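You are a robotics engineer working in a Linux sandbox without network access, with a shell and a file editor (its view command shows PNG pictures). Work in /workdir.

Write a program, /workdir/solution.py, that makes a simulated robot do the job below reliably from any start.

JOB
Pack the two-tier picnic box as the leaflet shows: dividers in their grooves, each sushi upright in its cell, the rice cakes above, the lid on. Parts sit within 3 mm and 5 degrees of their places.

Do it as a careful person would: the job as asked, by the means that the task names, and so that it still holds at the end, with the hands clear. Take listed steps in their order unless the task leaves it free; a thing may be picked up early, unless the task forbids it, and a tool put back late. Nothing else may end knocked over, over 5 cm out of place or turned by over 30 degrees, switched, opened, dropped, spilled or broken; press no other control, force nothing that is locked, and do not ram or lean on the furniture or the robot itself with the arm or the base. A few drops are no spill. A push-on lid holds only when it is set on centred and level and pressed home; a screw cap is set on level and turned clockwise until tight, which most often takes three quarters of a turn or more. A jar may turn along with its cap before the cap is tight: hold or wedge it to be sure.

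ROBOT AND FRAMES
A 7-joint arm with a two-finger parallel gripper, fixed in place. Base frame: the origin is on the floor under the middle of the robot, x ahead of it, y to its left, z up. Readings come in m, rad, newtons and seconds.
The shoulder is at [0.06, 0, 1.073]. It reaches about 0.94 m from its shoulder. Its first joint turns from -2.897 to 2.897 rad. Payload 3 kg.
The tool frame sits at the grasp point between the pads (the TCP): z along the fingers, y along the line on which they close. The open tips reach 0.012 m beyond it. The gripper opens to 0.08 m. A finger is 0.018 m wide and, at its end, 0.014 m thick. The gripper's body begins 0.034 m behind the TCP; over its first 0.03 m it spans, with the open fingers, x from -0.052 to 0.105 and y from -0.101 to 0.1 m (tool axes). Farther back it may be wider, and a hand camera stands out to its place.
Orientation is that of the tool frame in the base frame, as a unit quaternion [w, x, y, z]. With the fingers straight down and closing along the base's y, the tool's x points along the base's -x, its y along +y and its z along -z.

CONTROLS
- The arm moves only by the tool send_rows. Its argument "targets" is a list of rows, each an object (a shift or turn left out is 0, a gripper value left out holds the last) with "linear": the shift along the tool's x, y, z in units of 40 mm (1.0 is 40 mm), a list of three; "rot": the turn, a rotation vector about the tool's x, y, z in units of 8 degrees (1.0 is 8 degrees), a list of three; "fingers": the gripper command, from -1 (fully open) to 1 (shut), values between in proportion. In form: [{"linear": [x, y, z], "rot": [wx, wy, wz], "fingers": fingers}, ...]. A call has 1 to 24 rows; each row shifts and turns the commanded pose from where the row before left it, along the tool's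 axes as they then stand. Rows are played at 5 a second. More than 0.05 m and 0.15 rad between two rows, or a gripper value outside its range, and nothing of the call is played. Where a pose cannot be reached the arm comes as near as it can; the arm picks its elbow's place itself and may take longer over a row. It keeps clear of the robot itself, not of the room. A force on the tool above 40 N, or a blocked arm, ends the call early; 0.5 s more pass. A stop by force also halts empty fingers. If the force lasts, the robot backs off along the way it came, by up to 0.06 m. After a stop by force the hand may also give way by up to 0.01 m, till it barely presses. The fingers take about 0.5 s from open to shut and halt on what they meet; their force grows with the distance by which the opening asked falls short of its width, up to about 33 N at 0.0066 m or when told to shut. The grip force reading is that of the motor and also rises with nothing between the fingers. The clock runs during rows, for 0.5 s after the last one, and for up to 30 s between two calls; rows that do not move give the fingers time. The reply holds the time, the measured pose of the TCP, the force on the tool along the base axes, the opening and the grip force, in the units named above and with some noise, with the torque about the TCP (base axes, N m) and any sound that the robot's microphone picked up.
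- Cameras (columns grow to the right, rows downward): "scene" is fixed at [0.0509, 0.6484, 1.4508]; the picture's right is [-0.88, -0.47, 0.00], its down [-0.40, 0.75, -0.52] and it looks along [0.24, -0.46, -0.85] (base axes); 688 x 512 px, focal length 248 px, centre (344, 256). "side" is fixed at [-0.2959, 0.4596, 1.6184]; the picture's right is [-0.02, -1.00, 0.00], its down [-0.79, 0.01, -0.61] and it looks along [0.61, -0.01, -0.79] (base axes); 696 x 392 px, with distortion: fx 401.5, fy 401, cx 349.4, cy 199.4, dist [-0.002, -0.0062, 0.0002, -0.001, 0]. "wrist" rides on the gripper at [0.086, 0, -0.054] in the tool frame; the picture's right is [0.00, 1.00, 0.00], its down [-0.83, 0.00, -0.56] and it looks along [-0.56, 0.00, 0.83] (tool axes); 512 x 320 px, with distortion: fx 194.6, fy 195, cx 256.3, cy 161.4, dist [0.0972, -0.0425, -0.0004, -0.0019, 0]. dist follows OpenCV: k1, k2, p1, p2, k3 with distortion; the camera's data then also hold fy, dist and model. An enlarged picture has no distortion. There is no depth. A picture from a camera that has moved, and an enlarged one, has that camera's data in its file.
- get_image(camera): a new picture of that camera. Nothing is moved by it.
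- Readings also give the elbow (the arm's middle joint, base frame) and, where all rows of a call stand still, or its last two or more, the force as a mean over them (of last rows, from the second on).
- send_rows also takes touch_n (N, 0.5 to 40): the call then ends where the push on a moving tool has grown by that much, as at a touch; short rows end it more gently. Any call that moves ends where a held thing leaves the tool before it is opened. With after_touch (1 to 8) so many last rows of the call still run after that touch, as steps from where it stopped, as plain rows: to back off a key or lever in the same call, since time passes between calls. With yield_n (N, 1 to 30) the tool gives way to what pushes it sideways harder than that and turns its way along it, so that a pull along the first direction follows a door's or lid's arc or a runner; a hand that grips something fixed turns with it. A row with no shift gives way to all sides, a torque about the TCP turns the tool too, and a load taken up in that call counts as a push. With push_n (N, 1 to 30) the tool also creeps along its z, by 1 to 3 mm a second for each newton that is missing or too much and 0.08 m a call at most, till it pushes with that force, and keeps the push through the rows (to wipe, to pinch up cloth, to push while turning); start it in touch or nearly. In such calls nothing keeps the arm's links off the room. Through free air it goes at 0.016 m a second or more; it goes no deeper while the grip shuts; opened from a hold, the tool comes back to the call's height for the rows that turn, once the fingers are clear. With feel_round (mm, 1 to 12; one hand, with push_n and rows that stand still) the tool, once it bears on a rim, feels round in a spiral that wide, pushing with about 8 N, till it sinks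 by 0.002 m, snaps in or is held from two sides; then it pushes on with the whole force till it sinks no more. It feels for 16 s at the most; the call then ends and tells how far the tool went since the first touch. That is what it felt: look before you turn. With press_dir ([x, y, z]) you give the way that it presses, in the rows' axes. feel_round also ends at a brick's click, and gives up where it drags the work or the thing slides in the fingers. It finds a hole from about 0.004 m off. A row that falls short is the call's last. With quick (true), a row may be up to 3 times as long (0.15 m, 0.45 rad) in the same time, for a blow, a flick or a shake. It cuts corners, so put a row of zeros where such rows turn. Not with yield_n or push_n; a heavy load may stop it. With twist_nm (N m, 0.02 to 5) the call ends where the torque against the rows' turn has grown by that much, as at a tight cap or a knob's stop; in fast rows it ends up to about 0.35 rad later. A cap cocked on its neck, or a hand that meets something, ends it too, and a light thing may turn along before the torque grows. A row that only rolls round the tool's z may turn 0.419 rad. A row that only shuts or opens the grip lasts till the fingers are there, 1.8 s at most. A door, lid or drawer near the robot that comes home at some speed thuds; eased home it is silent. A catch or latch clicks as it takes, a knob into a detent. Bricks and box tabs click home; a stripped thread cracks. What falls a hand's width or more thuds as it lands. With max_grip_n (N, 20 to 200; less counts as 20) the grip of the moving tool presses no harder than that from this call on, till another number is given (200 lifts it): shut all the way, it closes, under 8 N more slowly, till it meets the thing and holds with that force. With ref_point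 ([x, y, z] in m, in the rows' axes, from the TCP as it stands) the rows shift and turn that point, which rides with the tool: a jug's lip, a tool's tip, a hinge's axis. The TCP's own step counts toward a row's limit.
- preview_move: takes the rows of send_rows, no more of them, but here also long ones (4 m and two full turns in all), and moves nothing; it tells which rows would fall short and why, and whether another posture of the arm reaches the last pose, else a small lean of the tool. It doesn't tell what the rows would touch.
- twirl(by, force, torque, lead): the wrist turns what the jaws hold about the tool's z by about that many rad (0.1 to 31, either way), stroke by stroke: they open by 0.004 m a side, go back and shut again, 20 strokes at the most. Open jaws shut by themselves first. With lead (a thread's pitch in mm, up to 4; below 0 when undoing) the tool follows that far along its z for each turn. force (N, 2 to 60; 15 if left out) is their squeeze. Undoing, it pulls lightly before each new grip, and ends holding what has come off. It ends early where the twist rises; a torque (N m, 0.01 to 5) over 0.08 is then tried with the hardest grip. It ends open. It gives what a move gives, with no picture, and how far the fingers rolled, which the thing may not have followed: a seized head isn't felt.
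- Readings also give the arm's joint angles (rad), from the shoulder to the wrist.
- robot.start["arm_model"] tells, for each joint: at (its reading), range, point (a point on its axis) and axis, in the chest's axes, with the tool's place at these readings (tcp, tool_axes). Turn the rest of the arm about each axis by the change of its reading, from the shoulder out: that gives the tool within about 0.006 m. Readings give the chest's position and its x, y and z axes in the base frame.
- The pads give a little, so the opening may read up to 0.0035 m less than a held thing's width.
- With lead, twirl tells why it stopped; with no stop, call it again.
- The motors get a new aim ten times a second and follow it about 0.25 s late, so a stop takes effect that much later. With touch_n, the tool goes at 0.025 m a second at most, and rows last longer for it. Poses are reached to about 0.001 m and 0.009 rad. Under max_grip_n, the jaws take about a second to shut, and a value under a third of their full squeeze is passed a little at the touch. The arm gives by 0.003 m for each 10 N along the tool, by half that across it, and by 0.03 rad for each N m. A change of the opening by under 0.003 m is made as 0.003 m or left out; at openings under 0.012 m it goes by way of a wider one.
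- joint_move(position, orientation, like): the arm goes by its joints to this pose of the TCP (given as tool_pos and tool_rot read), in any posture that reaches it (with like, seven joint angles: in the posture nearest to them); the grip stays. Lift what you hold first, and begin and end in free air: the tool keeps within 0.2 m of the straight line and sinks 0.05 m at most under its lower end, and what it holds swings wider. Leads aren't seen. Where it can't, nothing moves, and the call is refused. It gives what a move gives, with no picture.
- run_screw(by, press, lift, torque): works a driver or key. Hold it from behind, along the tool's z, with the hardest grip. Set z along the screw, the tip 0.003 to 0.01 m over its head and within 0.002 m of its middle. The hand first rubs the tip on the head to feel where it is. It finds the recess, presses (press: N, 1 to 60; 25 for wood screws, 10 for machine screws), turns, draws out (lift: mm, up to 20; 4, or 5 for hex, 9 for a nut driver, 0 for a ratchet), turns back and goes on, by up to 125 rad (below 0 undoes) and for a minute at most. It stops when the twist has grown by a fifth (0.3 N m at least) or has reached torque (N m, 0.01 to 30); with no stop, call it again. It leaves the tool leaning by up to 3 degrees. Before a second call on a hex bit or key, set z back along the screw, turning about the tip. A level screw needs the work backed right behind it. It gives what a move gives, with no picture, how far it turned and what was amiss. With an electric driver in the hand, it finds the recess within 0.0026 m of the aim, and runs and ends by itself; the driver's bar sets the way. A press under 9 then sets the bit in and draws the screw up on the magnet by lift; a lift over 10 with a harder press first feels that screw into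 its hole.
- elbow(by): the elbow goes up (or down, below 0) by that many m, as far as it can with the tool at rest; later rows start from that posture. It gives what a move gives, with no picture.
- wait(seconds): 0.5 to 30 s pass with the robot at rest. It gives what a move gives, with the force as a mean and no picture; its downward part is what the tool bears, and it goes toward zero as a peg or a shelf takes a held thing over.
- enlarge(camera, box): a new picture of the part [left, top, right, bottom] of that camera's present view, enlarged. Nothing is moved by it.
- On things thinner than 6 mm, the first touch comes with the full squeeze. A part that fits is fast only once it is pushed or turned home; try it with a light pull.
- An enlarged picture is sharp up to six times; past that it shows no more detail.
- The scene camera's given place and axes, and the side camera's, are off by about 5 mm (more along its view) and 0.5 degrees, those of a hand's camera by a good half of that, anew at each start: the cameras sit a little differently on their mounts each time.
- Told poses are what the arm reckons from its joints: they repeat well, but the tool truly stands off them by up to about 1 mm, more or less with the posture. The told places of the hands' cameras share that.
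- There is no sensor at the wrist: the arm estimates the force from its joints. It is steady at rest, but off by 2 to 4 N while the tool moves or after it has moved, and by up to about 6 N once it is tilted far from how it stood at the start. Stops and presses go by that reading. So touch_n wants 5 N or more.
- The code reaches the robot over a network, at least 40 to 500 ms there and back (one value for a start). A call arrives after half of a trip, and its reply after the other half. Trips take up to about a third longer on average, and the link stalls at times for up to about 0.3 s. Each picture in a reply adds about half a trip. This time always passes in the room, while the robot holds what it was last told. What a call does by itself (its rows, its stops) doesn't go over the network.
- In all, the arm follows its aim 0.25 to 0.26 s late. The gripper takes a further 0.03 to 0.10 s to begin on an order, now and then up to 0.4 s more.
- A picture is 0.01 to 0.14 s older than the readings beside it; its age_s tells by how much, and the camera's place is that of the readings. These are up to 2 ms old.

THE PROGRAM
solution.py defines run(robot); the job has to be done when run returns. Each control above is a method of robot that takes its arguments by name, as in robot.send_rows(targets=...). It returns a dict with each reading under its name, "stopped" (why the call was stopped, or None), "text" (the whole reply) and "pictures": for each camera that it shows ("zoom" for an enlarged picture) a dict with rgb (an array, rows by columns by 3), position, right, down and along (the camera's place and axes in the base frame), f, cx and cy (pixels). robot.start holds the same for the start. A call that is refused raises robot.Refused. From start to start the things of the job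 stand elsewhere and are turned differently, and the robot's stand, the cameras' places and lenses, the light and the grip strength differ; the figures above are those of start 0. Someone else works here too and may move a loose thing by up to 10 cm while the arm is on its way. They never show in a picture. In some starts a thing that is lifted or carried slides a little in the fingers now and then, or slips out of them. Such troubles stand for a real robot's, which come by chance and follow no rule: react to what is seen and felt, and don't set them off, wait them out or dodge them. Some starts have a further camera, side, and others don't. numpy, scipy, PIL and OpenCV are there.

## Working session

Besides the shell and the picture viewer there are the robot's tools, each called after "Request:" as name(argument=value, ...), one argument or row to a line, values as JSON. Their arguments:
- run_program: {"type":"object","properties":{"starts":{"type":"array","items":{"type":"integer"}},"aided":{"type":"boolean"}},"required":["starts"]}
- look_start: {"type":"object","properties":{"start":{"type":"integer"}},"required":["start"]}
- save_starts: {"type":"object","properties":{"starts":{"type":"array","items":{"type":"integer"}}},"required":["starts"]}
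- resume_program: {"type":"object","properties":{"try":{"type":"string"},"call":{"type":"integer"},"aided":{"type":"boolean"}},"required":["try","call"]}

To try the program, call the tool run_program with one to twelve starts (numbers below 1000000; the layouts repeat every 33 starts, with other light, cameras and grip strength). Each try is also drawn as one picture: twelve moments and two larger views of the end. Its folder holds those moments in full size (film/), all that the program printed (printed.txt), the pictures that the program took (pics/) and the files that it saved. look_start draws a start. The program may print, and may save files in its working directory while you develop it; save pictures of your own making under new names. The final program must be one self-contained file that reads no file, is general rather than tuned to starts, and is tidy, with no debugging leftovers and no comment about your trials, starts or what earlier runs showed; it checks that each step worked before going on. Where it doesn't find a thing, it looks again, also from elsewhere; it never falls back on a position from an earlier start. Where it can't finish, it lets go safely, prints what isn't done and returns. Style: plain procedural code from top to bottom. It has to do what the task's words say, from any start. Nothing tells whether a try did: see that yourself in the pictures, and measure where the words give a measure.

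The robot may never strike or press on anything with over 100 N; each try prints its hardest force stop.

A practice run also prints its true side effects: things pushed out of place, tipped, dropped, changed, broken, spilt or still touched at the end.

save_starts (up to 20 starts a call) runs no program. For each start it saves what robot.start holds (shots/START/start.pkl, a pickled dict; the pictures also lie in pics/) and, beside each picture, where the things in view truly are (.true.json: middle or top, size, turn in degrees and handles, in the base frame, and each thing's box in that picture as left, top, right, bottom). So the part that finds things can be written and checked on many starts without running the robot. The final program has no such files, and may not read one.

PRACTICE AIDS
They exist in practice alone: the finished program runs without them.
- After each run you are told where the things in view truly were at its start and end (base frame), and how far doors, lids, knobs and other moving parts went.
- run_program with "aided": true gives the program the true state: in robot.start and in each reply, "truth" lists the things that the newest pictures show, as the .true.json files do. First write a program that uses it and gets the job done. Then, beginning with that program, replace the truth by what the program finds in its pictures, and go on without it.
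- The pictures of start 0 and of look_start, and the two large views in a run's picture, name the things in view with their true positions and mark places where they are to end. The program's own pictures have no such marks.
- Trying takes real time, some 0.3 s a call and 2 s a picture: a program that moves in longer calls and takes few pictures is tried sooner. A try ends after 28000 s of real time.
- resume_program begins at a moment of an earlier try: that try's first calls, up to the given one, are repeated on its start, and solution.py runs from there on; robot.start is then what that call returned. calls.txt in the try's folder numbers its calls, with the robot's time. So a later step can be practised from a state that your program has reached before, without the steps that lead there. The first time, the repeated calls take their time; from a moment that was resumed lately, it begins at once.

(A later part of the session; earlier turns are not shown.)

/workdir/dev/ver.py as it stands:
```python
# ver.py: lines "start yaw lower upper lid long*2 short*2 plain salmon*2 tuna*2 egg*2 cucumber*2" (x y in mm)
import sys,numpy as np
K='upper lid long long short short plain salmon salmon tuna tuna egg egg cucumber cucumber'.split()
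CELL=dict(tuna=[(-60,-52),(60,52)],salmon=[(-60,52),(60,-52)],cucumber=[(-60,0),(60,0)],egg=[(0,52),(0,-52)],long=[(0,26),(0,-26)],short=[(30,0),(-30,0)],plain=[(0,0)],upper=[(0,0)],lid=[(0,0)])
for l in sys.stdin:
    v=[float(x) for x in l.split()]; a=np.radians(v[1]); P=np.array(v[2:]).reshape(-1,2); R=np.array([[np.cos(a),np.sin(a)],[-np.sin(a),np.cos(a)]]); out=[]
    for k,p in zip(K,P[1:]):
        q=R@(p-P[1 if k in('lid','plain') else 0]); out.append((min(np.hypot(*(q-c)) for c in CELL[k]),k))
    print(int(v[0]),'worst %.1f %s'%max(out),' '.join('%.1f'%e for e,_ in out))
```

Request:
run_program(
  starts=[32,1001,1004,1007,1010,1013,1016,1019,1022,1025,1028,1031],
)

```text
start 32: the program ran to its end; ended at 1300 s after 696 calls; force stops 0; side effects: none; picture: runs/054_start32/film.png
truly, at the start (base frame, m): lower tier middle [0.583, 0.371, 0.767], turned -45.0 degrees; upper tier middle [0.816, 0.143, 0.765], turned 135.0 degrees; picnic box lid middle [0.439, 0.616, 0.754], turned -23.0 degrees; long notched divider middle [0.498, 0.286, 0.756], turned -45.0 degrees; long notched divider middle [0.478, 0.266, 0.756], turned -45.0 degrees; short notched divider middle [0.458, 0.246, 0.756], turned -45.0 degrees; short notched divider middle [0.438, 0.226, 0.756], turned -45.0 degrees; plain divider middle [0.419, 0.206, 0.756], turned -45.0 degrees; salmon sushi middle [0.351, 0.331, 0.764], turned -14.0 degrees; salmon sushi middle [0.123, 0.562, 0.754], turned 67.0 degrees; tuna sushi middle [0.104, 0.459, 0.754], turned -179.0 degrees; tuna sushi middle [0.396, 0.445, 0.754], turned 41.0 degrees; egg sushi middle [0.214, 0.697, 0.754], turned 43.0 degrees; egg sushi middle [0.176, 0.637, 0.756], turned -33.0 degrees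; cucumber roll middle [0.234, 0.455, 0.763], turned -82.0 degrees; cucumber roll middle [0.258, 0.364, 0.759], turned 86.0 degrees
truly, at the end (base frame, m): lower tier middle [0.584, 0.371, 0.767], turned -45.0 degrees; upper tier middle [0.584, 0.372, 0.814], turned 135.0 degrees; picnic box lid middle [0.584, 0.372, 0.85], turned -46.0 degrees; long notched divider middle [0.565, 0.353, 0.762], turned -45.0 degrees; long notched divider middle [0.602, 0.39, 0.762], turned -45.0 degrees; short notched divider middle [0.605, 0.35, 0.762], turned 45.0 degrees; short notched divider middle [0.562, 0.392, 0.762], turned 45.0 degrees; plain divider middle [0.584, 0.373, 0.809], turned 45.0 degrees; salmon sushi middle [0.578, 0.45, 0.764], turned -123.0 degrees; salmon sushi middle [0.589, 0.291, 0.764], turned 150.0 degrees; tuna sushi middle [0.504, 0.377, 0.764], turned 152.0 degrees; tuna sushi middle [0.663, 0.365, 0.764], turned 4.0 degrees; egg sushi middle [0.546, 0.333, 0.764], turned -142.0 degrees; egg sushi middle [0.62, 0.408, 0.764], turned 166.0 degrees; cucumber roll middle [0.625, 0.329, 0.763], turned -118.0 degrees; cucumber roll middle [0.542, 0.413, 0.763], turned 55.0 degrees

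start 1001: the program ran to its end; ended at 1061 s after 660 calls; force stops 0; side effects: none; picture: runs/054_start1001/film.png
truly, at the start (base frame, m): lower tier middle [0.619, 0.477, 0.767], turned -45.0 degrees; upper tier middle [0.818, 0.341, 0.765], turned -42.0 degrees; picnic box lid middle [0.47, 0.676, 0.754], turned -40.0 degrees; long notched divider middle [0.533, 0.392, 0.756], turned -45.0 degrees; long notched divider middle [0.513, 0.372, 0.756], turned -45.0 degrees; short notched divider middle [0.494, 0.352, 0.756], turned -45.0 degrees; short notched divider middle [0.474, 0.332, 0.756], turned -45.0 degrees; plain divider middle [0.454, 0.312, 0.756], turned -45.0 degrees; salmon sushi middle [0.144, 0.755, 0.754], turned 171.0 degrees; salmon sushi middle [0.334, 0.805, 0.754], turned 9.0 degrees; tuna sushi middle [0.129, 0.669, 0.754], turned -156.0 degrees; tuna sushi middle [0.231, 0.494, 0.754], turned -133.0 degrees; egg sushi middle [0.258, 0.679, 0.764], turned 99.0 degrees; egg sushi middle [0.417, 0.465, 0.764], turned -146.0 degrees; cucumber roll middle [0.284, 0.559, 0.763], turned 29.0 degrees; cucumber roll middle [0.269, 0.78, 0.753], turned 116.0 degrees
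truly, at the end (base frame, m): lower tier middle [0.62, 0.478, 0.767], turned -45.0 degrees; upper tier middle [0.62, 0.479, 0.814], turned -45.0 degrees; picnic box lid middle [0.62, 0.478, 0.85], turned -45.0 degrees; long notched divider middle [0.602, 0.46, 0.762], turned -45.0 degrees; long notched divider middle [0.638, 0.497, 0.762], turned -45.0 degrees; short notched divider middle [0.641, 0.457, 0.762], turned -135.0 degrees; short notched divider middle [0.599, 0.5, 0.762], turned -135.0 degrees; plain divider middle [0.62, 0.479, 0.809], turned -135.0 degrees; salmon sushi middle [0.614, 0.557, 0.764], turned 74.0 degrees; salmon sushi middle [0.625, 0.398, 0.764], turned -152.0 degrees; tuna sushi middle [0.698, 0.472, 0.764], turned 163.0 degrees; tuna sushi middle [0.54, 0.484, 0.764], turned 179.0 degrees; egg sushi middle [0.583, 0.441, 0.764], turned -26.0 degrees; egg sushi middle [0.657, 0.514, 0.764], turned -134.0 degrees; cucumber roll middle [0.578, 0.52, 0.763], turned -56.0 degrees; cucumber roll middle [0.662, 0.435, 0.763], turned 47.0 degrees
Trying again: the tuna piece is not where it was.
Trying again: the tuna piece is not where it was.

start 1004: the program ran to its end; ended at 1205 s after 696 calls; force stops 0; side effects: none; picture: runs/054_start1004/film.png
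truly, at the start (base frame, m): lower tier middle [0.664, 0.482, 0.767], turned -62.0 degrees; upper tier middle [0.883, 0.285, 0.765], turned 130.0 degrees; picnic box lid middle [0.423, 0.748, 0.754], turned -49.0 degrees; long notched divider middle [0.533, 0.392, 0.756], turned -45.0 degrees; long notched divider middle [0.513, 0.372, 0.756], turned -45.0 degrees; short notched divider middle [0.494, 0.352, 0.756], turned -45.0 degrees; short notched divider middle [0.474, 0.332, 0.756], turned -45.0 degrees; plain divider middle [0.454, 0.312, 0.756], turned -45.0 degrees; salmon sushi middle [0.147, 0.63, 0.754], turned -137.0 degrees; salmon sushi middle [0.302, 0.603, 0.764], turned -63.0 degrees; tuna sushi middle [0.332, 0.39, 0.754], turned -40.0 degrees; tuna sushi middle [0.238, 0.464, 0.754], turned -104.0 degrees; egg sushi middle [0.436, 0.481, 0.764], turned -70.0 degrees; egg sushi middle [0.541, 0.624, 0.754], turned -19.0 degrees; cucumber roll middle [0.17, 0.698, 0.753], turned 1.0 degrees; cucumber roll middle [0.449, 0.566, 0.753], turned 133.0 degrees
truly, at the end (base frame, m): lower tier middle [0.641, 0.463, 0.767], turned -62.0 degrees; upper tier middle [0.641, 0.462, 0.814], turned 118.0 degrees; picnic box lid middle [0.642, 0.462, 0.85], turned -62.0 degrees; long notched divider middle [0.618, 0.45, 0.762], turned -62.0 degrees; long notched divider middle [0.664, 0.474, 0.762], turned -62.0 degrees; short notched divider middle [0.655, 0.436, 0.762], turned 28.0 degrees; short notched divider middle [0.627, 0.489, 0.762], turned 28.0 degrees; plain divider middle [0.642, 0.463, 0.809], turned 28.0 degrees; salmon sushi middle [0.659, 0.54, 0.764], turned 116.0 degrees; salmon sushi middle [0.623, 0.384, 0.764], turned 7.0 degrees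; tuna sushi middle [0.567, 0.492, 0.764], turned -54.0 degrees; tuna sushi middle [0.715, 0.434, 0.764], turned -145.0 degrees; egg sushi middle [0.687, 0.486, 0.764], turned -16.0 degrees; egg sushi middle [0.594, 0.438, 0.764], turned -24.0 degrees; cucumber roll middle [0.669, 0.409, 0.763], turned -45.0 degrees; cucumber roll middle [0.612, 0.514, 0.763], turned -172.0 degrees

start 1007: the program ran to its end; ended at 1163 s after 651 calls; force stops 0; side effects: none; picture: runs/054_start1007/film.png
truly, at the start (base frame, m): lower tier middle [0.775, -0.15, 0.767], turned -90.0 degrees; upper tier middle [0.799, -0.414, 0.765], turned -86.0 degrees; picnic box lid middle [0.79, 0.1, 0.754], turned -92.0 degrees; long notched divider middle [0.654, -0.15, 0.756], turned -90.0 degrees; long notched divider middle [0.626, -0.15, 0.756], turned -90.0 degrees; short notched divider middle [0.598, -0.15, 0.756], turned -90.0 degrees; short notched divider middle [0.57, -0.15, 0.756], turned -90.0 degrees; plain divider middle [0.542, -0.15, 0.756], turned -90.0 degrees; salmon sushi middle [0.513, 0.035, 0.754], turned -62.0 degrees; salmon sushi middle [0.496, 0.157, 0.754], turned 139.0 degrees; tuna sushi middle [0.662, 0.158, 0.764], turned -77.0 degrees; tuna sushi middle [0.607, -0.018, 0.764], turned -57.0 degrees; egg sushi middle [0.894, 0.242, 0.754], turned 112.0 degrees; egg sushi middle [0.591, 0.24, 0.764], turned 41.0 degrees; cucumber roll middle [0.578, 0.319, 0.753], turned -106.0 degrees; cucumber roll middle [0.694, 0.301, 0.753], turned -85.0 degrees
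truly, at the end (base frame, m): lower tier middle [0.775, -0.15, 0.767], turned -90.0 degrees; upper tier middle [0.776, -0.149, 0.814], turned -90.0 degrees; picnic box lid middle [0.776, -0.149, 0.85], turned -90.0 degrees; long notched divider middle [0.749, -0.15, 0.762], turned -90.0 degrees; long notched divider middle [0.801, -0.15, 0.762], turned -90.0 degrees; short notched divider middle [0.776, -0.18, 0.762], turned 0.0 degrees; short notched divider middle [0.775, -0.12, 0.762], turned 0.0 degrees; plain divider middle [0.776, -0.149, 0.809], turned 0.0 degrees; salmon sushi middle [0.827, -0.091, 0.764], turned 20.0 degrees; salmon sushi middle [0.723, -0.21, 0.764], turned -171.0 degrees; tuna sushi middle [0.827, -0.211, 0.764], turned -103.0 degrees; tuna sushi middle [0.722, -0.09, 0.764], turned -15.0 degrees; egg sushi middle [0.723, -0.149, 0.764], turned -43.0 degrees; egg sushi middle [0.826, -0.15, 0.764], turned -77.0 degrees; cucumber roll middle [0.774, -0.091, 0.763], turned -146.0 degrees; cucumber roll middle [0.775, -0.209, 0.763], turned -129.0 degrees

start 1010: the program ran to its end; ended at 1016 s after 682 calls; force stops 0; side effects: none; picture: runs/054_start1010/film.png
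truly, at the start (base frame, m): lower tier middle [0.661, 0.316, 0.767], turned -43.0 degrees; upper tier middle [0.851, 0.164, 0.765], turned -137.0 degrees; picnic box lid middle [0.509, 0.499, 0.754], turned -50.0 degrees; long notched divider middle [0.569, 0.215, 0.756], turned -45.0 degrees; long notched divider middle [0.549, 0.195, 0.756], turned -45.0 degrees; short notched divider middle [0.529, 0.175, 0.756], turned -45.0 degrees; short notched divider middle [0.509, 0.156, 0.756], turned -45.0 degrees; plain divider middle [0.489, 0.136, 0.756], turned -45.0 degrees; salmon sushi middle [0.196, 0.443, 0.758], turned -46.0 degrees; salmon sushi middle [0.421, 0.363, 0.764], turned -38.0 degrees; tuna sushi middle [0.33, 0.393, 0.764], turned 159.0 degrees; tuna sushi middle [0.461, 0.31, 0.764], turned 25.0 degrees; egg sushi middle [0.43, 0.249, 0.764], turned 156.0 degrees; egg sushi middle [0.281, 0.457, 0.764], turned 73.0 degrees; cucumber roll middle [0.321, 0.579, 0.753], turned 16.0 degrees; cucumber roll middle [0.229, 0.357, 0.753], turned 51.0 degrees
truly, at the end (base frame, m): lower tier middle [0.661, 0.317, 0.767], turned -43.0 degrees; upper tier middle [0.661, 0.318, 0.814], turned -43.0 degrees; picnic box lid middle [0.662, 0.317, 0.85], turned -42.0 degrees; long notched divider middle [0.644, 0.298, 0.762], turned -43.0 degrees; long notched divider middle [0.679, 0.336, 0.762], turned -43.0 degrees; short notched divider middle [0.683, 0.297, 0.762], turned 47.0 degrees; short notched divider middle [0.639, 0.337, 0.762], turned 48.0 degrees; plain divider middle [0.662, 0.318, 0.809], turned 47.0 degrees; salmon sushi middle [0.67, 0.237, 0.764], turned 18.0 degrees; salmon sushi middle [0.652, 0.395, 0.764], turned 75.0 degrees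; tuna sushi middle [0.581, 0.318, 0.764], turned 156.0 degrees; tuna sushi middle [0.74, 0.313, 0.764], turned 18.0 degrees; egg sushi middle [0.697, 0.353, 0.764], turned 65.0 degrees; egg sushi middle [0.625, 0.277, 0.764], turned -94.0 degrees; cucumber roll middle [0.705, 0.275, 0.763], turned -27.0 degrees; cucumber roll middle [0.617, 0.356, 0.763], turned 20.0 degrees
Trying again: the salmon piece is not where it was.
Trying again: the salmon piece is not where it was.

start 1013: the program ran to its end; ended at 1002 s after 694 calls; force stops 0; side effects: none; picture: runs/054_start1013/film.png
truly, at the start (base frame, m): lower tier middle [0.596, 0.331, 0.767], turned 146.0 degrees; upper tier middle [0.787, 0.15, 0.765], turned 145.0 degrees; picnic box lid middle [0.391, 0.519, 0.754], turned -45.0 degrees; long notched divider middle [0.463, 0.25, 0.756], turned -45.0 degrees; long notched divider middle [0.443, 0.23, 0.756], turned -45.0 degrees; short notched divider middle [0.423, 0.211, 0.756], turned -45.0 degrees; short notched divider middle [0.403, 0.191, 0.756], turned -45.0 degrees; plain divider middle [0.383, 0.171, 0.756], turned -45.0 degrees; salmon sushi middle [0.282, 0.446, 0.764], turned 139.0 degrees; salmon sushi middle [0.188, 0.501, 0.764], turned 123.0 degrees; tuna sushi middle [0.329, 0.341, 0.764], turned 54.0 degrees; tuna sushi middle [0.18, 0.428, 0.764], turned -3.0 degrees; egg sushi middle [0.252, 0.607, 0.754], turned -2.0 degrees; egg sushi middle [0.2, 0.321, 0.754], turned -132.0 degrees; cucumber roll middle [0.12, 0.576, 0.753], turned 82.0 degrees; cucumber roll middle [0.318, 0.689, 0.753], turned 24.0 degrees
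truly, at the end (base frame, m): lower tier middle [0.596, 0.331, 0.767], turned 146.0 degrees; upper tier middle [0.597, 0.331, 0.814], turned 145.0 degrees; picnic box lid middle [0.597, 0.33, 0.85], turned -35.0 degrees; long notched divider middle [0.582, 0.31, 0.762], turned -34.0 degrees; long notched divider middle [0.611, 0.353, 0.762], turned -34.0 degrees; short notched divider middle [0.621, 0.314, 0.762], turned 55.0 degrees; short notched divider middle [0.572, 0.348, 0.762], turned 56.0 degrees; plain divider middle [0.597, 0.331, 0.809], turned 55.0 degrees; salmon sushi middle [0.576, 0.408, 0.764], turned -175.0 degrees; salmon sushi middle [0.616, 0.254, 0.764], turned -138.0 degrees; tuna sushi middle [0.517, 0.322, 0.764], turned 60.0 degrees; tuna sushi middle [0.675, 0.339, 0.764], turned -45.0 degrees; egg sushi middle [0.566, 0.288, 0.764], turned 180.0 degrees; egg sushi middle [0.626, 0.374, 0.764], turned -143.0 degrees; cucumber roll middle [0.546, 0.366, 0.763], turned 36.0 degrees; plum roll middle [0.597, 0.331, 0.763], turned -177.0 degrees
Trying again: the arm does not get to its pose.
Trying again: the lid piece is not where it was.

start 1016: the program ran to its end; ended at 1050 s after 685 calls; force stops 0; side effects: none; picture: runs/054_start1016/film.png
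truly, at the start (base frame, m): lower tier middle [0.64, 0.5, 0.767], turned -42.0 degrees; upper tier middle [0.885, 0.33, 0.765], turned 129.0 degrees; picnic box lid middle [0.459, 0.737, 0.754], turned -56.0 degrees; long notched divider middle [0.498, 0.427, 0.756], turned -45.0 degrees; long notched divider middle [0.478, 0.407, 0.756], turned -45.0 degrees; short notched divider middle [0.458, 0.387, 0.756], turned -45.0 degrees; short notched divider middle [0.438, 0.368, 0.756], turned -45.0 degrees; plain divider middle [0.419, 0.348, 0.756], turned -45.0 degrees; salmon sushi middle [0.224, 0.592, 0.764], turned 86.0 degrees; salmon sushi middle [0.251, 0.494, 0.754], turned -33.0 degrees; tuna sushi middle [0.159, 0.758, 0.754], turned 128.0 degrees; tuna sushi middle [0.364, 0.353, 0.754], turned -140.0 degrees; egg sushi middle [0.185, 0.661, 0.764], turned -63.0 degrees; egg sushi middle [0.277, 0.662, 0.764], turned -113.0 degrees; cucumber roll middle [0.283, 0.798, 0.753], turned 55.0 degrees; cucumber roll middle [0.314, 0.47, 0.763], turned -39.0 degrees
truly, at the end (base frame, m): lower tier middle [0.618, 0.479, 0.767], turned -42.0 degrees; upper tier middle [0.618, 0.479, 0.814], turned 137.0 degrees; picnic box lid middle [0.619, 0.479, 0.85], turned -43.0 degrees; long notched divider middle [0.6, 0.46, 0.762], turned -43.0 degrees; long notched divider middle [0.635, 0.499, 0.762], turned -43.0 degrees; short notched divider middle [0.64, 0.459, 0.762], turned -132.0 degrees; short notched divider middle [0.596, 0.5, 0.762], turned -132.0 degrees; plain divider middle [0.618, 0.479, 0.809], turned -133.0 degrees; salmon sushi middle [0.627, 0.399, 0.764], turned 175.0 degrees; salmon sushi middle [0.608, 0.556, 0.764], turned -167.0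 degrees; tuna sushi middle [0.697, 0.477, 0.764], turned 91.0 degrees; tuna sushi middle [0.539, 0.48, 0.764], turned -30.0 degrees; egg sushi middle [0.652, 0.517, 0.764], turned -46.0 degrees; egg sushi middle [0.582, 0.441, 0.764], turned -135.0 degrees; cucumber roll middle [0.661, 0.438, 0.763], turned -28.0 degrees; cucumber roll middle [0.573, 0.518, 0.763], turned -62.0 degrees
Trying again: the tuna piece is not where it was.
Trying again: the tuna piece is not where it was.

start 1019: the program ran to its end; ended at 947 s after 668 calls; force stops 0; side effects: none; picture: runs/054_start1019/film.png
truly, at the start (base frame, m): lower tier middle [0.499, 0.446, 0.767], turned -29.0 degrees; upper tier middle [0.695, 0.232, 0.765], turned 30.0 degrees; picnic box lid middle [0.316, 0.628, 0.754], turned -51.0 degrees; long notched divider middle [0.392, 0.321, 0.756], turned -45.0 degrees; long notched divider middle [0.372, 0.301, 0.756], turned -45.0 degrees; short notched divider middle [0.352, 0.281, 0.756], turned -45.0 degrees; short notched divider middle [0.332, 0.262, 0.756], turned -45.0 degrees; plain divider middle [0.313, 0.242, 0.756], turned -45.0 degrees; salmon sushi middle [0.053, 0.684, 0.754], turned 0.0 degrees; salmon sushi middle [0.157, 0.358, 0.754], turned -82.0 degrees; tuna sushi middle [0.057, 0.543, 0.764], turned 56.0 degrees; tuna sushi middle [0.164, 0.72, 0.754], turned 129.0 degrees; egg sushi middle [0.146, 0.462, 0.764], turned -66.0 degrees; egg sushi middle [0.228, 0.481, 0.764], turned -28.0 degrees; cucumber roll middle [0.139, 0.536, 0.763], turned 16.0 degrees; cucumber roll middle [0.031, 0.487, 0.753], turned 74.0 degrees
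truly, at the end (base frame, m): lower tier middle [0.499, 0.447, 0.767], turned -29.0 degrees; upper tier middle [0.5, 0.447, 0.814], turned 151.0 degrees; picnic box lid middle [0.5, 0.447, 0.85], turned -29.0 degrees; long notched divider middle [0.486, 0.425, 0.762], turned -29.0 degrees; long notched divider middle [0.512, 0.47, 0.762], turned -29.0 degrees; short notched divider middle [0.525, 0.433, 0.762], turned -119.0 degrees; short notched divider middle [0.473, 0.462, 0.762], turned -119.0 degrees; plain divider middle [0.5, 0.448, 0.809], turned -119.0 degrees; salmon sushi middle [0.526, 0.371, 0.764], turned 87.0 degrees; salmon sushi middle [0.471, 0.521, 0.764], turned -43.0 degrees; tuna sushi middle [0.421, 0.43, 0.764], turned 35.0 degrees; tuna sushi middle [0.578, 0.463, 0.764], turned 104.0 degrees; egg sushi middle [0.524, 0.492, 0.764], turned 173.0 degrees; egg sushi middle [0.473, 0.402, 0.764], turned 163.0 degrees; cucumber roll middle [0.551, 0.418, 0.763], turned -25.0 degrees; cucumber roll middle [0.445, 0.476, 0.763], turned 39.0 degrees

start 1022: the program ran to its end; ended at 1199 s after 737 calls; force stops 0; side effects: none; picture: runs/054_start1022/film.png
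truly, at the start (base frame, m): lower tier middle [0.583, 0.371, 0.767], turned -45.0 degrees; upper tier middle [0.816, 0.143, 0.765], turned 135.0 degrees; picnic box lid middle [0.439, 0.616, 0.754], turned -23.0 degrees; long notched divider middle [0.498, 0.286, 0.756], turned -45.0 degrees; long notched divider middle [0.478, 0.266, 0.756], turned -45.0 degrees; short notched divider middle [0.458, 0.246, 0.756], turned -45.0 degrees; short notched divider middle [0.438, 0.226, 0.756], turned -45.0 degrees; plain divider middle [0.419, 0.206, 0.756], turned -45.0 degrees; salmon sushi middle [0.351, 0.331, 0.764], turned -14.0 degrees; salmon sushi middle [0.123, 0.562, 0.754], turned 67.0 degrees; tuna sushi middle [0.104, 0.459, 0.754], turned -179.0 degrees; tuna sushi middle [0.396, 0.445, 0.754], turned 41.0 degrees; egg sushi middle [0.214, 0.697, 0.754], turned 43.0 degrees; egg sushi middle [0.176, 0.637, 0.756], turned -33.0 degrees; cucumber roll middle [0.234, 0.455, 0.763], turned -82.0 degrees; cucumber roll middle [0.258, 0.364, 0.759], turned 86.0 degrees
truly, at the end (base frame, m): lower tier middle [0.584, 0.371, 0.767], turned -45.0 degrees; upper tier middle [0.584, 0.372, 0.814], turned 135.0 degrees; picnic box lid middle [0.583, 0.372, 0.85], turned -45.0 degrees; long notched divider middle [0.566, 0.353, 0.762], turned -45.0 degrees; long notched divider middle [0.602, 0.39, 0.762], turned -45.0 degrees; short notched divider middle [0.605, 0.35, 0.762], turned 45.0 degrees; short notched divider middle [0.563, 0.393, 0.762], turned 45.0 degrees; plain divider middle [0.584, 0.372, 0.809], turned 45.0 degrees; salmon sushi middle [0.578, 0.451, 0.764], turned -124.0 degrees; salmon sushi middle [0.588, 0.292, 0.764], turned 150.0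 degrees; tuna sushi middle [0.504, 0.377, 0.764], turned 151.0 degrees; tuna sushi middle [0.663, 0.364, 0.764], turned 4.0 degrees; egg sushi middle [0.546, 0.334, 0.764], turned 15.0 degrees; egg sushi middle [0.62, 0.408, 0.764], turned -170.0 degrees; cucumber roll middle [0.625, 0.328, 0.763], turned -118.0 degrees; cucumber roll middle [0.542, 0.413, 0.763], turned 54.0 degrees
Trying again: the egg piece is not where it was.
Trying again: the egg piece is not where it was.

start 1025: the program ran to its end; ended at 1398 s after 796 calls; force stops 0; side effects: none; picture: runs/054_start1025/film.png
truly, at the start (base frame, m): lower tier middle [0.664, 0.496, 0.767], turned -46.0 degrees; upper tier middle [0.866, 0.295, 0.765], turned 41.0 degrees; picnic box lid middle [0.469, 0.657, 0.754], turned -33.0 degrees; long notched divider middle [0.569, 0.356, 0.756], turned -45.0 degrees; long notched divider middle [0.549, 0.336, 0.756], turned -45.0 degrees; short notched divider middle [0.529, 0.317, 0.756], turned -45.0 degrees; short notched divider middle [0.509, 0.297, 0.756], turned -45.0 degrees; plain divider middle [0.489, 0.277, 0.756], turned -45.0 degrees; salmon sushi middle [0.221, 0.541, 0.758], turned 75.0 degrees; salmon sushi middle [0.432, 0.474, 0.764], turned -161.0 degrees; tuna sushi middle [0.175, 0.617, 0.754], turned 145.0 degrees; tuna sushi middle [0.635, 0.351, 0.756], turned 79.0 degrees; egg sushi middle [0.321, 0.398, 0.754], turned -116.0 degrees; egg sushi middle [0.399, 0.413, 0.764], turned 165.0 degrees; cucumber roll middle [0.234, 0.76, 0.753], turned -53.0 degrees; cucumber roll middle [0.345, 0.515, 0.763], turned -36.0 degrees
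truly, at the end (base frame, m): lower tier middle [0.641, 0.476, 0.767], turned -31.0 degrees; upper tier middle [0.642, 0.477, 0.814], turned 149.0 degrees; picnic box lid middle [0.642, 0.477, 0.85], turned -31.0 degrees; long notched divider middle [0.627, 0.454, 0.762], turned -31.0 degrees; long notched divider middle [0.654, 0.499, 0.762], turned -31.0 degrees; short notched divider middle [0.667, 0.461, 0.762], turned 59.0 degrees; short notched divider middle [0.615, 0.491, 0.762], turned 59.0 degrees; plain divider middle [0.642, 0.477, 0.809], turned 59.0 degrees; salmon sushi middle [0.617, 0.551, 0.764], turned -54.0 degrees; salmon sushi middle [0.665, 0.401, 0.764], turned -32.0 degrees; tuna sushi middle [0.563, 0.462, 0.764], turned 139.0 degrees; tuna sushi middle [0.72, 0.49, 0.764], turned 60.0 degrees; egg sushi middle [0.667, 0.52, 0.764], turned 97.0 degrees; egg sushi middle [0.614, 0.432, 0.764], turned -118.0 degrees; cucumber roll middle [0.692, 0.445, 0.763], turned -96.0 degrees; cucumber roll middle [0.59, 0.507, 0.763], turned -55.0 degrees
Trying again: the tuna piece is not where it was.
Trying again: the upper piece is not in the fingers.
Trying again: the lid piece is not in the fingers.

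start 1028: the program ran to its end; ended at 955 s after 667 calls; force stops 0; side effects: none; picture: runs/054_start1028/film.png
truly, at the start (base frame, m): lower tier middle [0.568, 0.377, 0.767], turned -140.0 degrees; upper tier middle [0.835, 0.193, 0.765], turned 69.0 degrees; picnic box lid middle [0.364, 0.567, 0.754], turned -41.0 degrees; long notched divider middle [0.427, 0.286, 0.756], turned -45.0 degrees; long notched divider middle [0.407, 0.266, 0.756], turned -45.0 degrees; short notched divider middle [0.388, 0.246, 0.756], turned -45.0 degrees; short notched divider middle [0.368, 0.226, 0.756], turned -45.0 degrees; plain divider middle [0.348, 0.206, 0.756], turned -45.0 degrees; salmon sushi middle [0.068, 0.699, 0.754], turned -22.0 degrees; salmon sushi middle [0.233, 0.361, 0.764], turned 120.0 degrees; tuna sushi middle [0.23, 0.462, 0.764], turned -79.0 degrees; tuna sushi middle [0.49, 0.487, 0.756], turned -41.0 degrees; egg sushi middle [0.145, 0.381, 0.754], turned -106.0 degrees; egg sushi middle [0.038, 0.637, 0.754], turned 148.0 degrees; cucumber roll middle [0.161, 0.501, 0.763], turned 163.0 degrees; cucumber roll middle [0.12, 0.454, 0.763], turned -83.0 degrees
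truly, at the end (base frame, m): lower tier middle [0.568, 0.377, 0.767], turned -140.0 degrees; upper tier middle [0.568, 0.378, 0.814], turned 40.0 degrees; picnic box lid middle [0.568, 0.379, 0.85], turned -140.0 degrees; long notched divider middle [0.552, 0.397, 0.762], turned -140.0 degrees; long notched divider middle [0.585, 0.357, 0.762], turned -140.0 degrees; short notched divider middle [0.545, 0.358, 0.762], turned -51.0 degrees; short notched divider middle [0.591, 0.396, 0.762], turned -50.0 degrees; plain divider middle [0.568, 0.378, 0.809], turned -50.0 degrees; salmon sushi middle [0.489, 0.38, 0.764], turned -78.0 degrees; salmon sushi middle [0.647, 0.376, 0.764], turned 116.0 degrees; tuna sushi middle [0.581, 0.456, 0.764], turned -35.0 degrees; tuna sushi middle [0.555, 0.299, 0.764], turned -37.0 degrees; egg sushi middle [0.602, 0.338, 0.764], turned 154.0 degrees; egg sushi middle [0.535, 0.417, 0.764], turned 143.0 degrees; cucumber roll middle [0.522, 0.34, 0.763], turned 122.0 degrees; cucumber roll middle [0.614, 0.415, 0.763], turned -95.0 degrees

start 1031: the program ran to its end; ended at 1050 s after 712 calls; force stops 0; side effects: none; picture: runs/054_start1031/film.png
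truly, at the start (base frame, m): lower tier middle [0.69, 0.406, 0.767], turned -45.0 degrees; upper tier middle [0.908, 0.24, 0.765], turned 147.0 degrees; picnic box lid middle [0.569, 0.59, 0.754], turned 48.0 degrees; long notched divider middle [0.604, 0.321, 0.756], turned -45.0 degrees; long notched divider middle [0.584, 0.301, 0.756], turned -45.0 degrees; short notched divider middle [0.564, 0.281, 0.756], turned -45.0 degrees; short notched divider middle [0.545, 0.262, 0.756], turned -45.0 degrees; plain divider middle [0.525, 0.242, 0.756], turned -45.0 degrees; salmon sushi middle [0.514, 0.751, 0.754], turned 93.0 degrees; salmon sushi middle [0.386, 0.557, 0.764], turned -159.0 degrees; tuna sushi middle [0.215, 0.583, 0.754], turned 6.0 degrees; tuna sushi middle [0.482, 0.377, 0.764], turned 49.0 degrees; egg sushi middle [0.514, 0.423, 0.764], turned -165.0 degrees; egg sushi middle [0.413, 0.414, 0.764], turned 25.0 degrees; cucumber roll middle [0.399, 0.327, 0.753], turned 61.0 degrees; cucumber roll middle [0.302, 0.571, 0.763], turned -76.0 degrees
truly, at the end (base frame, m): lower tier middle [0.691, 0.406, 0.767], turned -45.0 degrees; upper tier middle [0.692, 0.406, 0.814], turned 135.0 degrees; picnic box lid middle [0.692, 0.406, 0.85], turned -45.0 degrees; long notched divider middle [0.673, 0.388, 0.762], turned -45.0 degrees; long notched divider middle [0.709, 0.425, 0.762], turned -45.0 degrees; short notched divider middle [0.712, 0.385, 0.762], turned 45.0 degrees; short notched divider middle [0.67, 0.427, 0.762], turned 45.0 degrees; plain divider middle [0.693, 0.407, 0.809], turned 45.0 degrees; salmon sushi middle [0.696, 0.327, 0.764], turned 148.0 degrees; salmon sushi middle [0.686, 0.485, 0.764], turned -108.0 degrees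; tuna sushi middle [0.77, 0.4, 0.764], turned -35.0 degrees; tuna sushi middle [0.611, 0.412, 0.764], turned 55.0 degrees; egg sushi middle [0.653, 0.37, 0.764], turned -102.0 degrees; egg sushi middle [0.728, 0.443, 0.764], turned -96.0 degrees; cucumber roll middle [0.648, 0.449, 0.763], turned 55.0 degrees; cucumber roll middle [0.733, 0.364, 0.763], turned -115.0 degrees
```

```bash
cd /workdir && python3 dev/ver.py <<'E'
32 -45 584 371 584 372 584 372 565 353 602 390 605 350 562 392 584 373 578 450 589 291 504 377 663 365 546 333 620 408 625 329 542 413
1001 -45 620 478 620 479 620 478 602 460 638 497 641 457 599 500 620 479 614 557 625 398 698 472 540 484 583 441 657 514 578 520 662 435
1004 -62 641 463 641 462 642 462 618 450 664 474 655 436 627 489 642 463 659 540 623 384 567 492 715 434 687 486 594 438 669 409 612 514
1007 -90 775 -150 776 -149 776 -149 749 -150 801 -150 776 -180 775 -120 776 -149 827 -91 723 -210 827 -211 722 -90 723 -149 826 -150 774 -91 775 -209
1010 -43 661 317 661 318 662 317 644 298 679 336 683 297 639 337 662 318 670 237 652 395 581 318 740 313 697 353 625 277 705 275 617 356
1013 146 596 331 597 331 597 330 582 310 611 353 621 314 572 348 597 331 576 408 616 254 517 322 675 339 566 288 626 374 546 366 546 366
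1016 -42 618 479 618 479 619 479 600 460 635 499 640 459 596 500 618 479 627 399 608 556 697 477 539 480 652 517 582 441 661 438 573 518
1019 -29 499 447 500 447 500 447 486 425 512 470 525 433 473 462 500 448 526 371 471 521 421 430 578 463 524 492 473 402 551 418 445 476
1022 -45 584 371 584 372 583 372 566 353 602 390 605 350 563 393 584 372 578 451 588 292 504 377 663 364 546 334 620 408 625 328 542 413
1025 -31 641 476 642 477 642 477 627 454 654 499 667 461 615 491 642 477 617 551 665 401 563 462 720 490 667 520 614 432 692 445 590 507
1028 -140 568 377 568 378 568 379 552 397 585 357 545 358 591 396 568 378 489 380 647 376 581 456 555 299 602 338 535 417 522 340 614 415
1031 -45 691 406 692 406 692 406 673 388 709 425 712 385 670 427 693 407 696 327 686 485 770 400 611 412 653 370 728 443 648 449 733 364
E
cat > tmp/in54.txt <<'E'
32 -45 584 371
1001 -45 620 478
1004 -62 641 463
1007 -90 775 -150
1010 -43 661 317
1013 146 596 331
1016 -42 618 479
1019 -29 499 447
1022 -45 584 371
1025 -31 641 476
1028 -140 568 377
1031 -45 691 406
E
python3 dev/ends.py 054 < tmp/in54.txt; cat runs/054_start1013/printed.txt; ls runs/054_start1013; cat dev/off.py
```

```text
32 worst 1.7 egg 1.0 0.0 0.7 0.7 0.3 0.8 1.0 0.4 1.0 0.9 0.4 1.7 0.8 1.5 0.6
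1001 worst 1.2 tuna 1.0 1.0 0.5 0.7 0.3 0.8 0.0 0.4 1.0 1.2 0.9 0.3 0.8 0.6 0.7
1004 worst 2.1 cucumber 1.0 1.0 0.8 1.2 0.5 0.5 1.4 0.5 1.6 0.4 0.4 1.4 1.2 1.0 2.1
1007 worst 1.4 upper 1.4 0.0 0.0 0.0 1.0 0.0 0.0 1.0 0.0 1.0 1.0 1.0 1.0 1.4 1.0
1010 worst 2.1 egg 1.0 1.4 0.7 0.3 0.5 0.5 1.0 1.2 1.1 2.0 1.2 2.1 2.0 1.1 1.9
1013 worst 1.6 tuna 1.0 1.0 0.8 0.6 0.3 0.9 0.0 0.7 0.7 0.6 1.6 0.9 0.9 1.5 1.5
1016 worst 1.8 salmon 0.0 1.0 0.7 0.8 0.3 1.0 0.0 1.4 1.8 0.6 0.6 1.0 1.4 1.8 1.2
1019 worst 1.5 cucumber 1.0 0.0 0.8 0.5 0.6 0.5 1.0 1.5 0.9 0.7 1.4 0.5 0.9 0.5 1.5
1022 worst 1.7 salmon 1.0 1.0 0.5 0.7 0.3 0.8 0.0 0.9 1.7 0.9 1.4 1.3 0.8 1.5 0.6
1025 worst 1.4 upper 1.4 0.0 0.7 0.8 0.5 0.5 0.0 0.8 0.8 0.4 0.9 1.0 0.6 0.4 0.4
1028 worst 1.8 salmon 1.0 1.0 0.7 0.3 0.3 0.3 0.0 1.8 0.5 0.8 0.6 1.0 0.5 1.6 0.6
1031 worst 1.5 egg 1.0 0.0 0.5 0.7 0.3 0.3 1.4 0.7 0.7 0.4 0.9 1.5 0.3 0.8 0.6
32 pink:1.8 pink:2.1 green:0.8 green:0.8 plum:1.7
1001 pink:2.5 pink:1.2 green:2.3 green:1.2 plum:0.7
1004 pink:1.8 pink:2.4 green:0.9 green:1.1 plum:0.2
1007 pink:2.4 pink:2.6 green:1.2 green:0.6 plum:0.7
1010 pink:2.7 pink:2.4 green:0.2 green:0.7 plum:1.6
1013 pink:2.0 pink:2.0 green:3.4 green:0.3 plum:0.7
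1016 pink:1.3 pink:1.6 green:0.5 green:1.8 plum:0.9
1019 plum:1.1
1022 pink:1.6 pink:1.5 green:1.7 green:2.6 plum:0.4
1025 pink:1.1 pink:1.7 green:0.7 green:2.3 plum:0.8
1028 pink:2.2 pink:1.8 green:1.1 green:0.2 plum:0.4
1031 pink:2.1 pink:2.5 green:0.9 green:1.4 plum:0.7
Trying again: the arm does not get to its pose.
Trying again: the lid piece is not where it was.
calls.txt
film
film.png
pics
printed.txt
solution.py
# offline loader: from off import *
import glob as _g, pickle, sys, time
exec(compile(''.join(open(f).read() for f in sorted(_g.glob('/workdir/dev/p[0-9]*.py'))),'sol','exec'))
from common import load_start, load_pic
np.set_printoptions(precision=4,suppress=True,linewidth=170)
now.correction=np.eye(4)
def load_cap(run):
    d=pickle.load(open(f'/workdir/runs/{run}/cap.pkl','rb')); now.correction=np.eye(4)
    now.gains=balance([d['log'][0]['pic']]); P=[]
    for l in d['log']:
        now.tool=l['tool']; now.opening=l['opening']; p=develop(l['pic'],now.gains,True); p.tag=l['tag']; P.append(p)
    return P,d['start']['truth'],d
def show(p,k=1):
    im=np.clip(p.rgb[...,::-1]*150,0,255).astype(np.uint8); im[p.open_view==0]//=2
    return cv2.resize(im,None,fx=k,fy=k,interpolation=cv2.INTER_CUBIC)
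def draw(im,p,model,place,k=1,col=(255,255,0)):
    for pts,_,c in model(apply(inverse(place),camera(p)[:3,3])):
        if len(pts):
            for u in project(p,apply(place,pts))[0]:
                if abs(u).max()<3000: cv2.circle(im,tuple(np.round(((u+.5)*k-.5)*16).astype(int)),12,col,-1,cv2.LINE_AA,4)
    return im
def sheet(ims,cols,name='/workdir/tmp/m.png'):
    H=max(i.shape[0] for i in ims); W=max(i.shape[1] for i in ims); ims=[np.pad(i,((0,H-i.shape[0]),(0,W-i.shape[1]),(0,0))) for i in ims]
    while len(ims)%cols: ims.append(ims[0]*0)
    cv2.imwrite(name,np.vstack([np.hstack(ims[i:i+cols]) for i in range(0,len(ims),cols)]))
def ps(T): return f"{np.round(T[:3,3]*1000,1)} yaw {np.degrees(bearing(T[:3,0])):.1f} tilt {np.degrees(angle_between(T[:3,2],UP)):.1f}"

def calib(P,th):
    C=[p for p in P if p.tag=='cal']; F=[p for p in P if p.tag=='fing' and p.opening>.05]
    for p in F: p.open_view[:]=1
    T=pose(np.array(th[0]['centre'])-0.025*UP,spin(th[0]['yaw']*DEG)); now.table=0.74
    return fit(C,tier_edges,T,LEVEL,np.array([8,5,3,2,1,1])*MM,F)
RUNS=[r[14:] for r in sorted(_g.glob('/workdir/runs/008*'))]

def load_recs(run):
    d=pickle.load(open(f'/workdir/runs/{run}/recs.pkl','rb')); vars(now).update(d['now'])
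    files=sorted((f for f in _g.glob(f'/workdir/runs/{run}/pics/*.png') if not f.split('/')[-1].startswith('000')),key=lambda f:int(f.split('/')[-1].split('_')[0]))
    for r in d['recs']:
        for q in r['pics']: q['file']=files[q['n']-1] if q['n']<=len(files) else None
    return d['recs']
def raw_of(f):
    import json; from PIL import Image
    raw=json.load(open(f[:-3]+'json')); raw['rgb']=np.array(Image.open(f).convert('RGB')); return raw
def pics_of(r):
    now.correction=r['correction']; now.table=r['table']; now.gains=r['gains']; P=[]
    for q in r['pics']:
        now.tool=q['tool']; now.opening=q['opening']; p=develop(q.get('raw') or raw_of(q['file']),r['gains'],True); p.n=q['n']
        p.open_view=np.unpackbits(q['view'])[:p.open_view.size].reshape(p.open_view.shape); P.append(p)
    return P
def caption(im,t): cv2.putText(im,t,(3,14),0,0.45,(0,255,255),1); return im
def err(r,place):
    k=r['kind']; c=apply(place,extent(k).mean(0)); T=[t for t in r['truth'] if k in t['name']]
    if not T: return None
    t=min(T,key=lambda t:length(c-t['centre'])); return (c-t['centre'])*1e3, t
```

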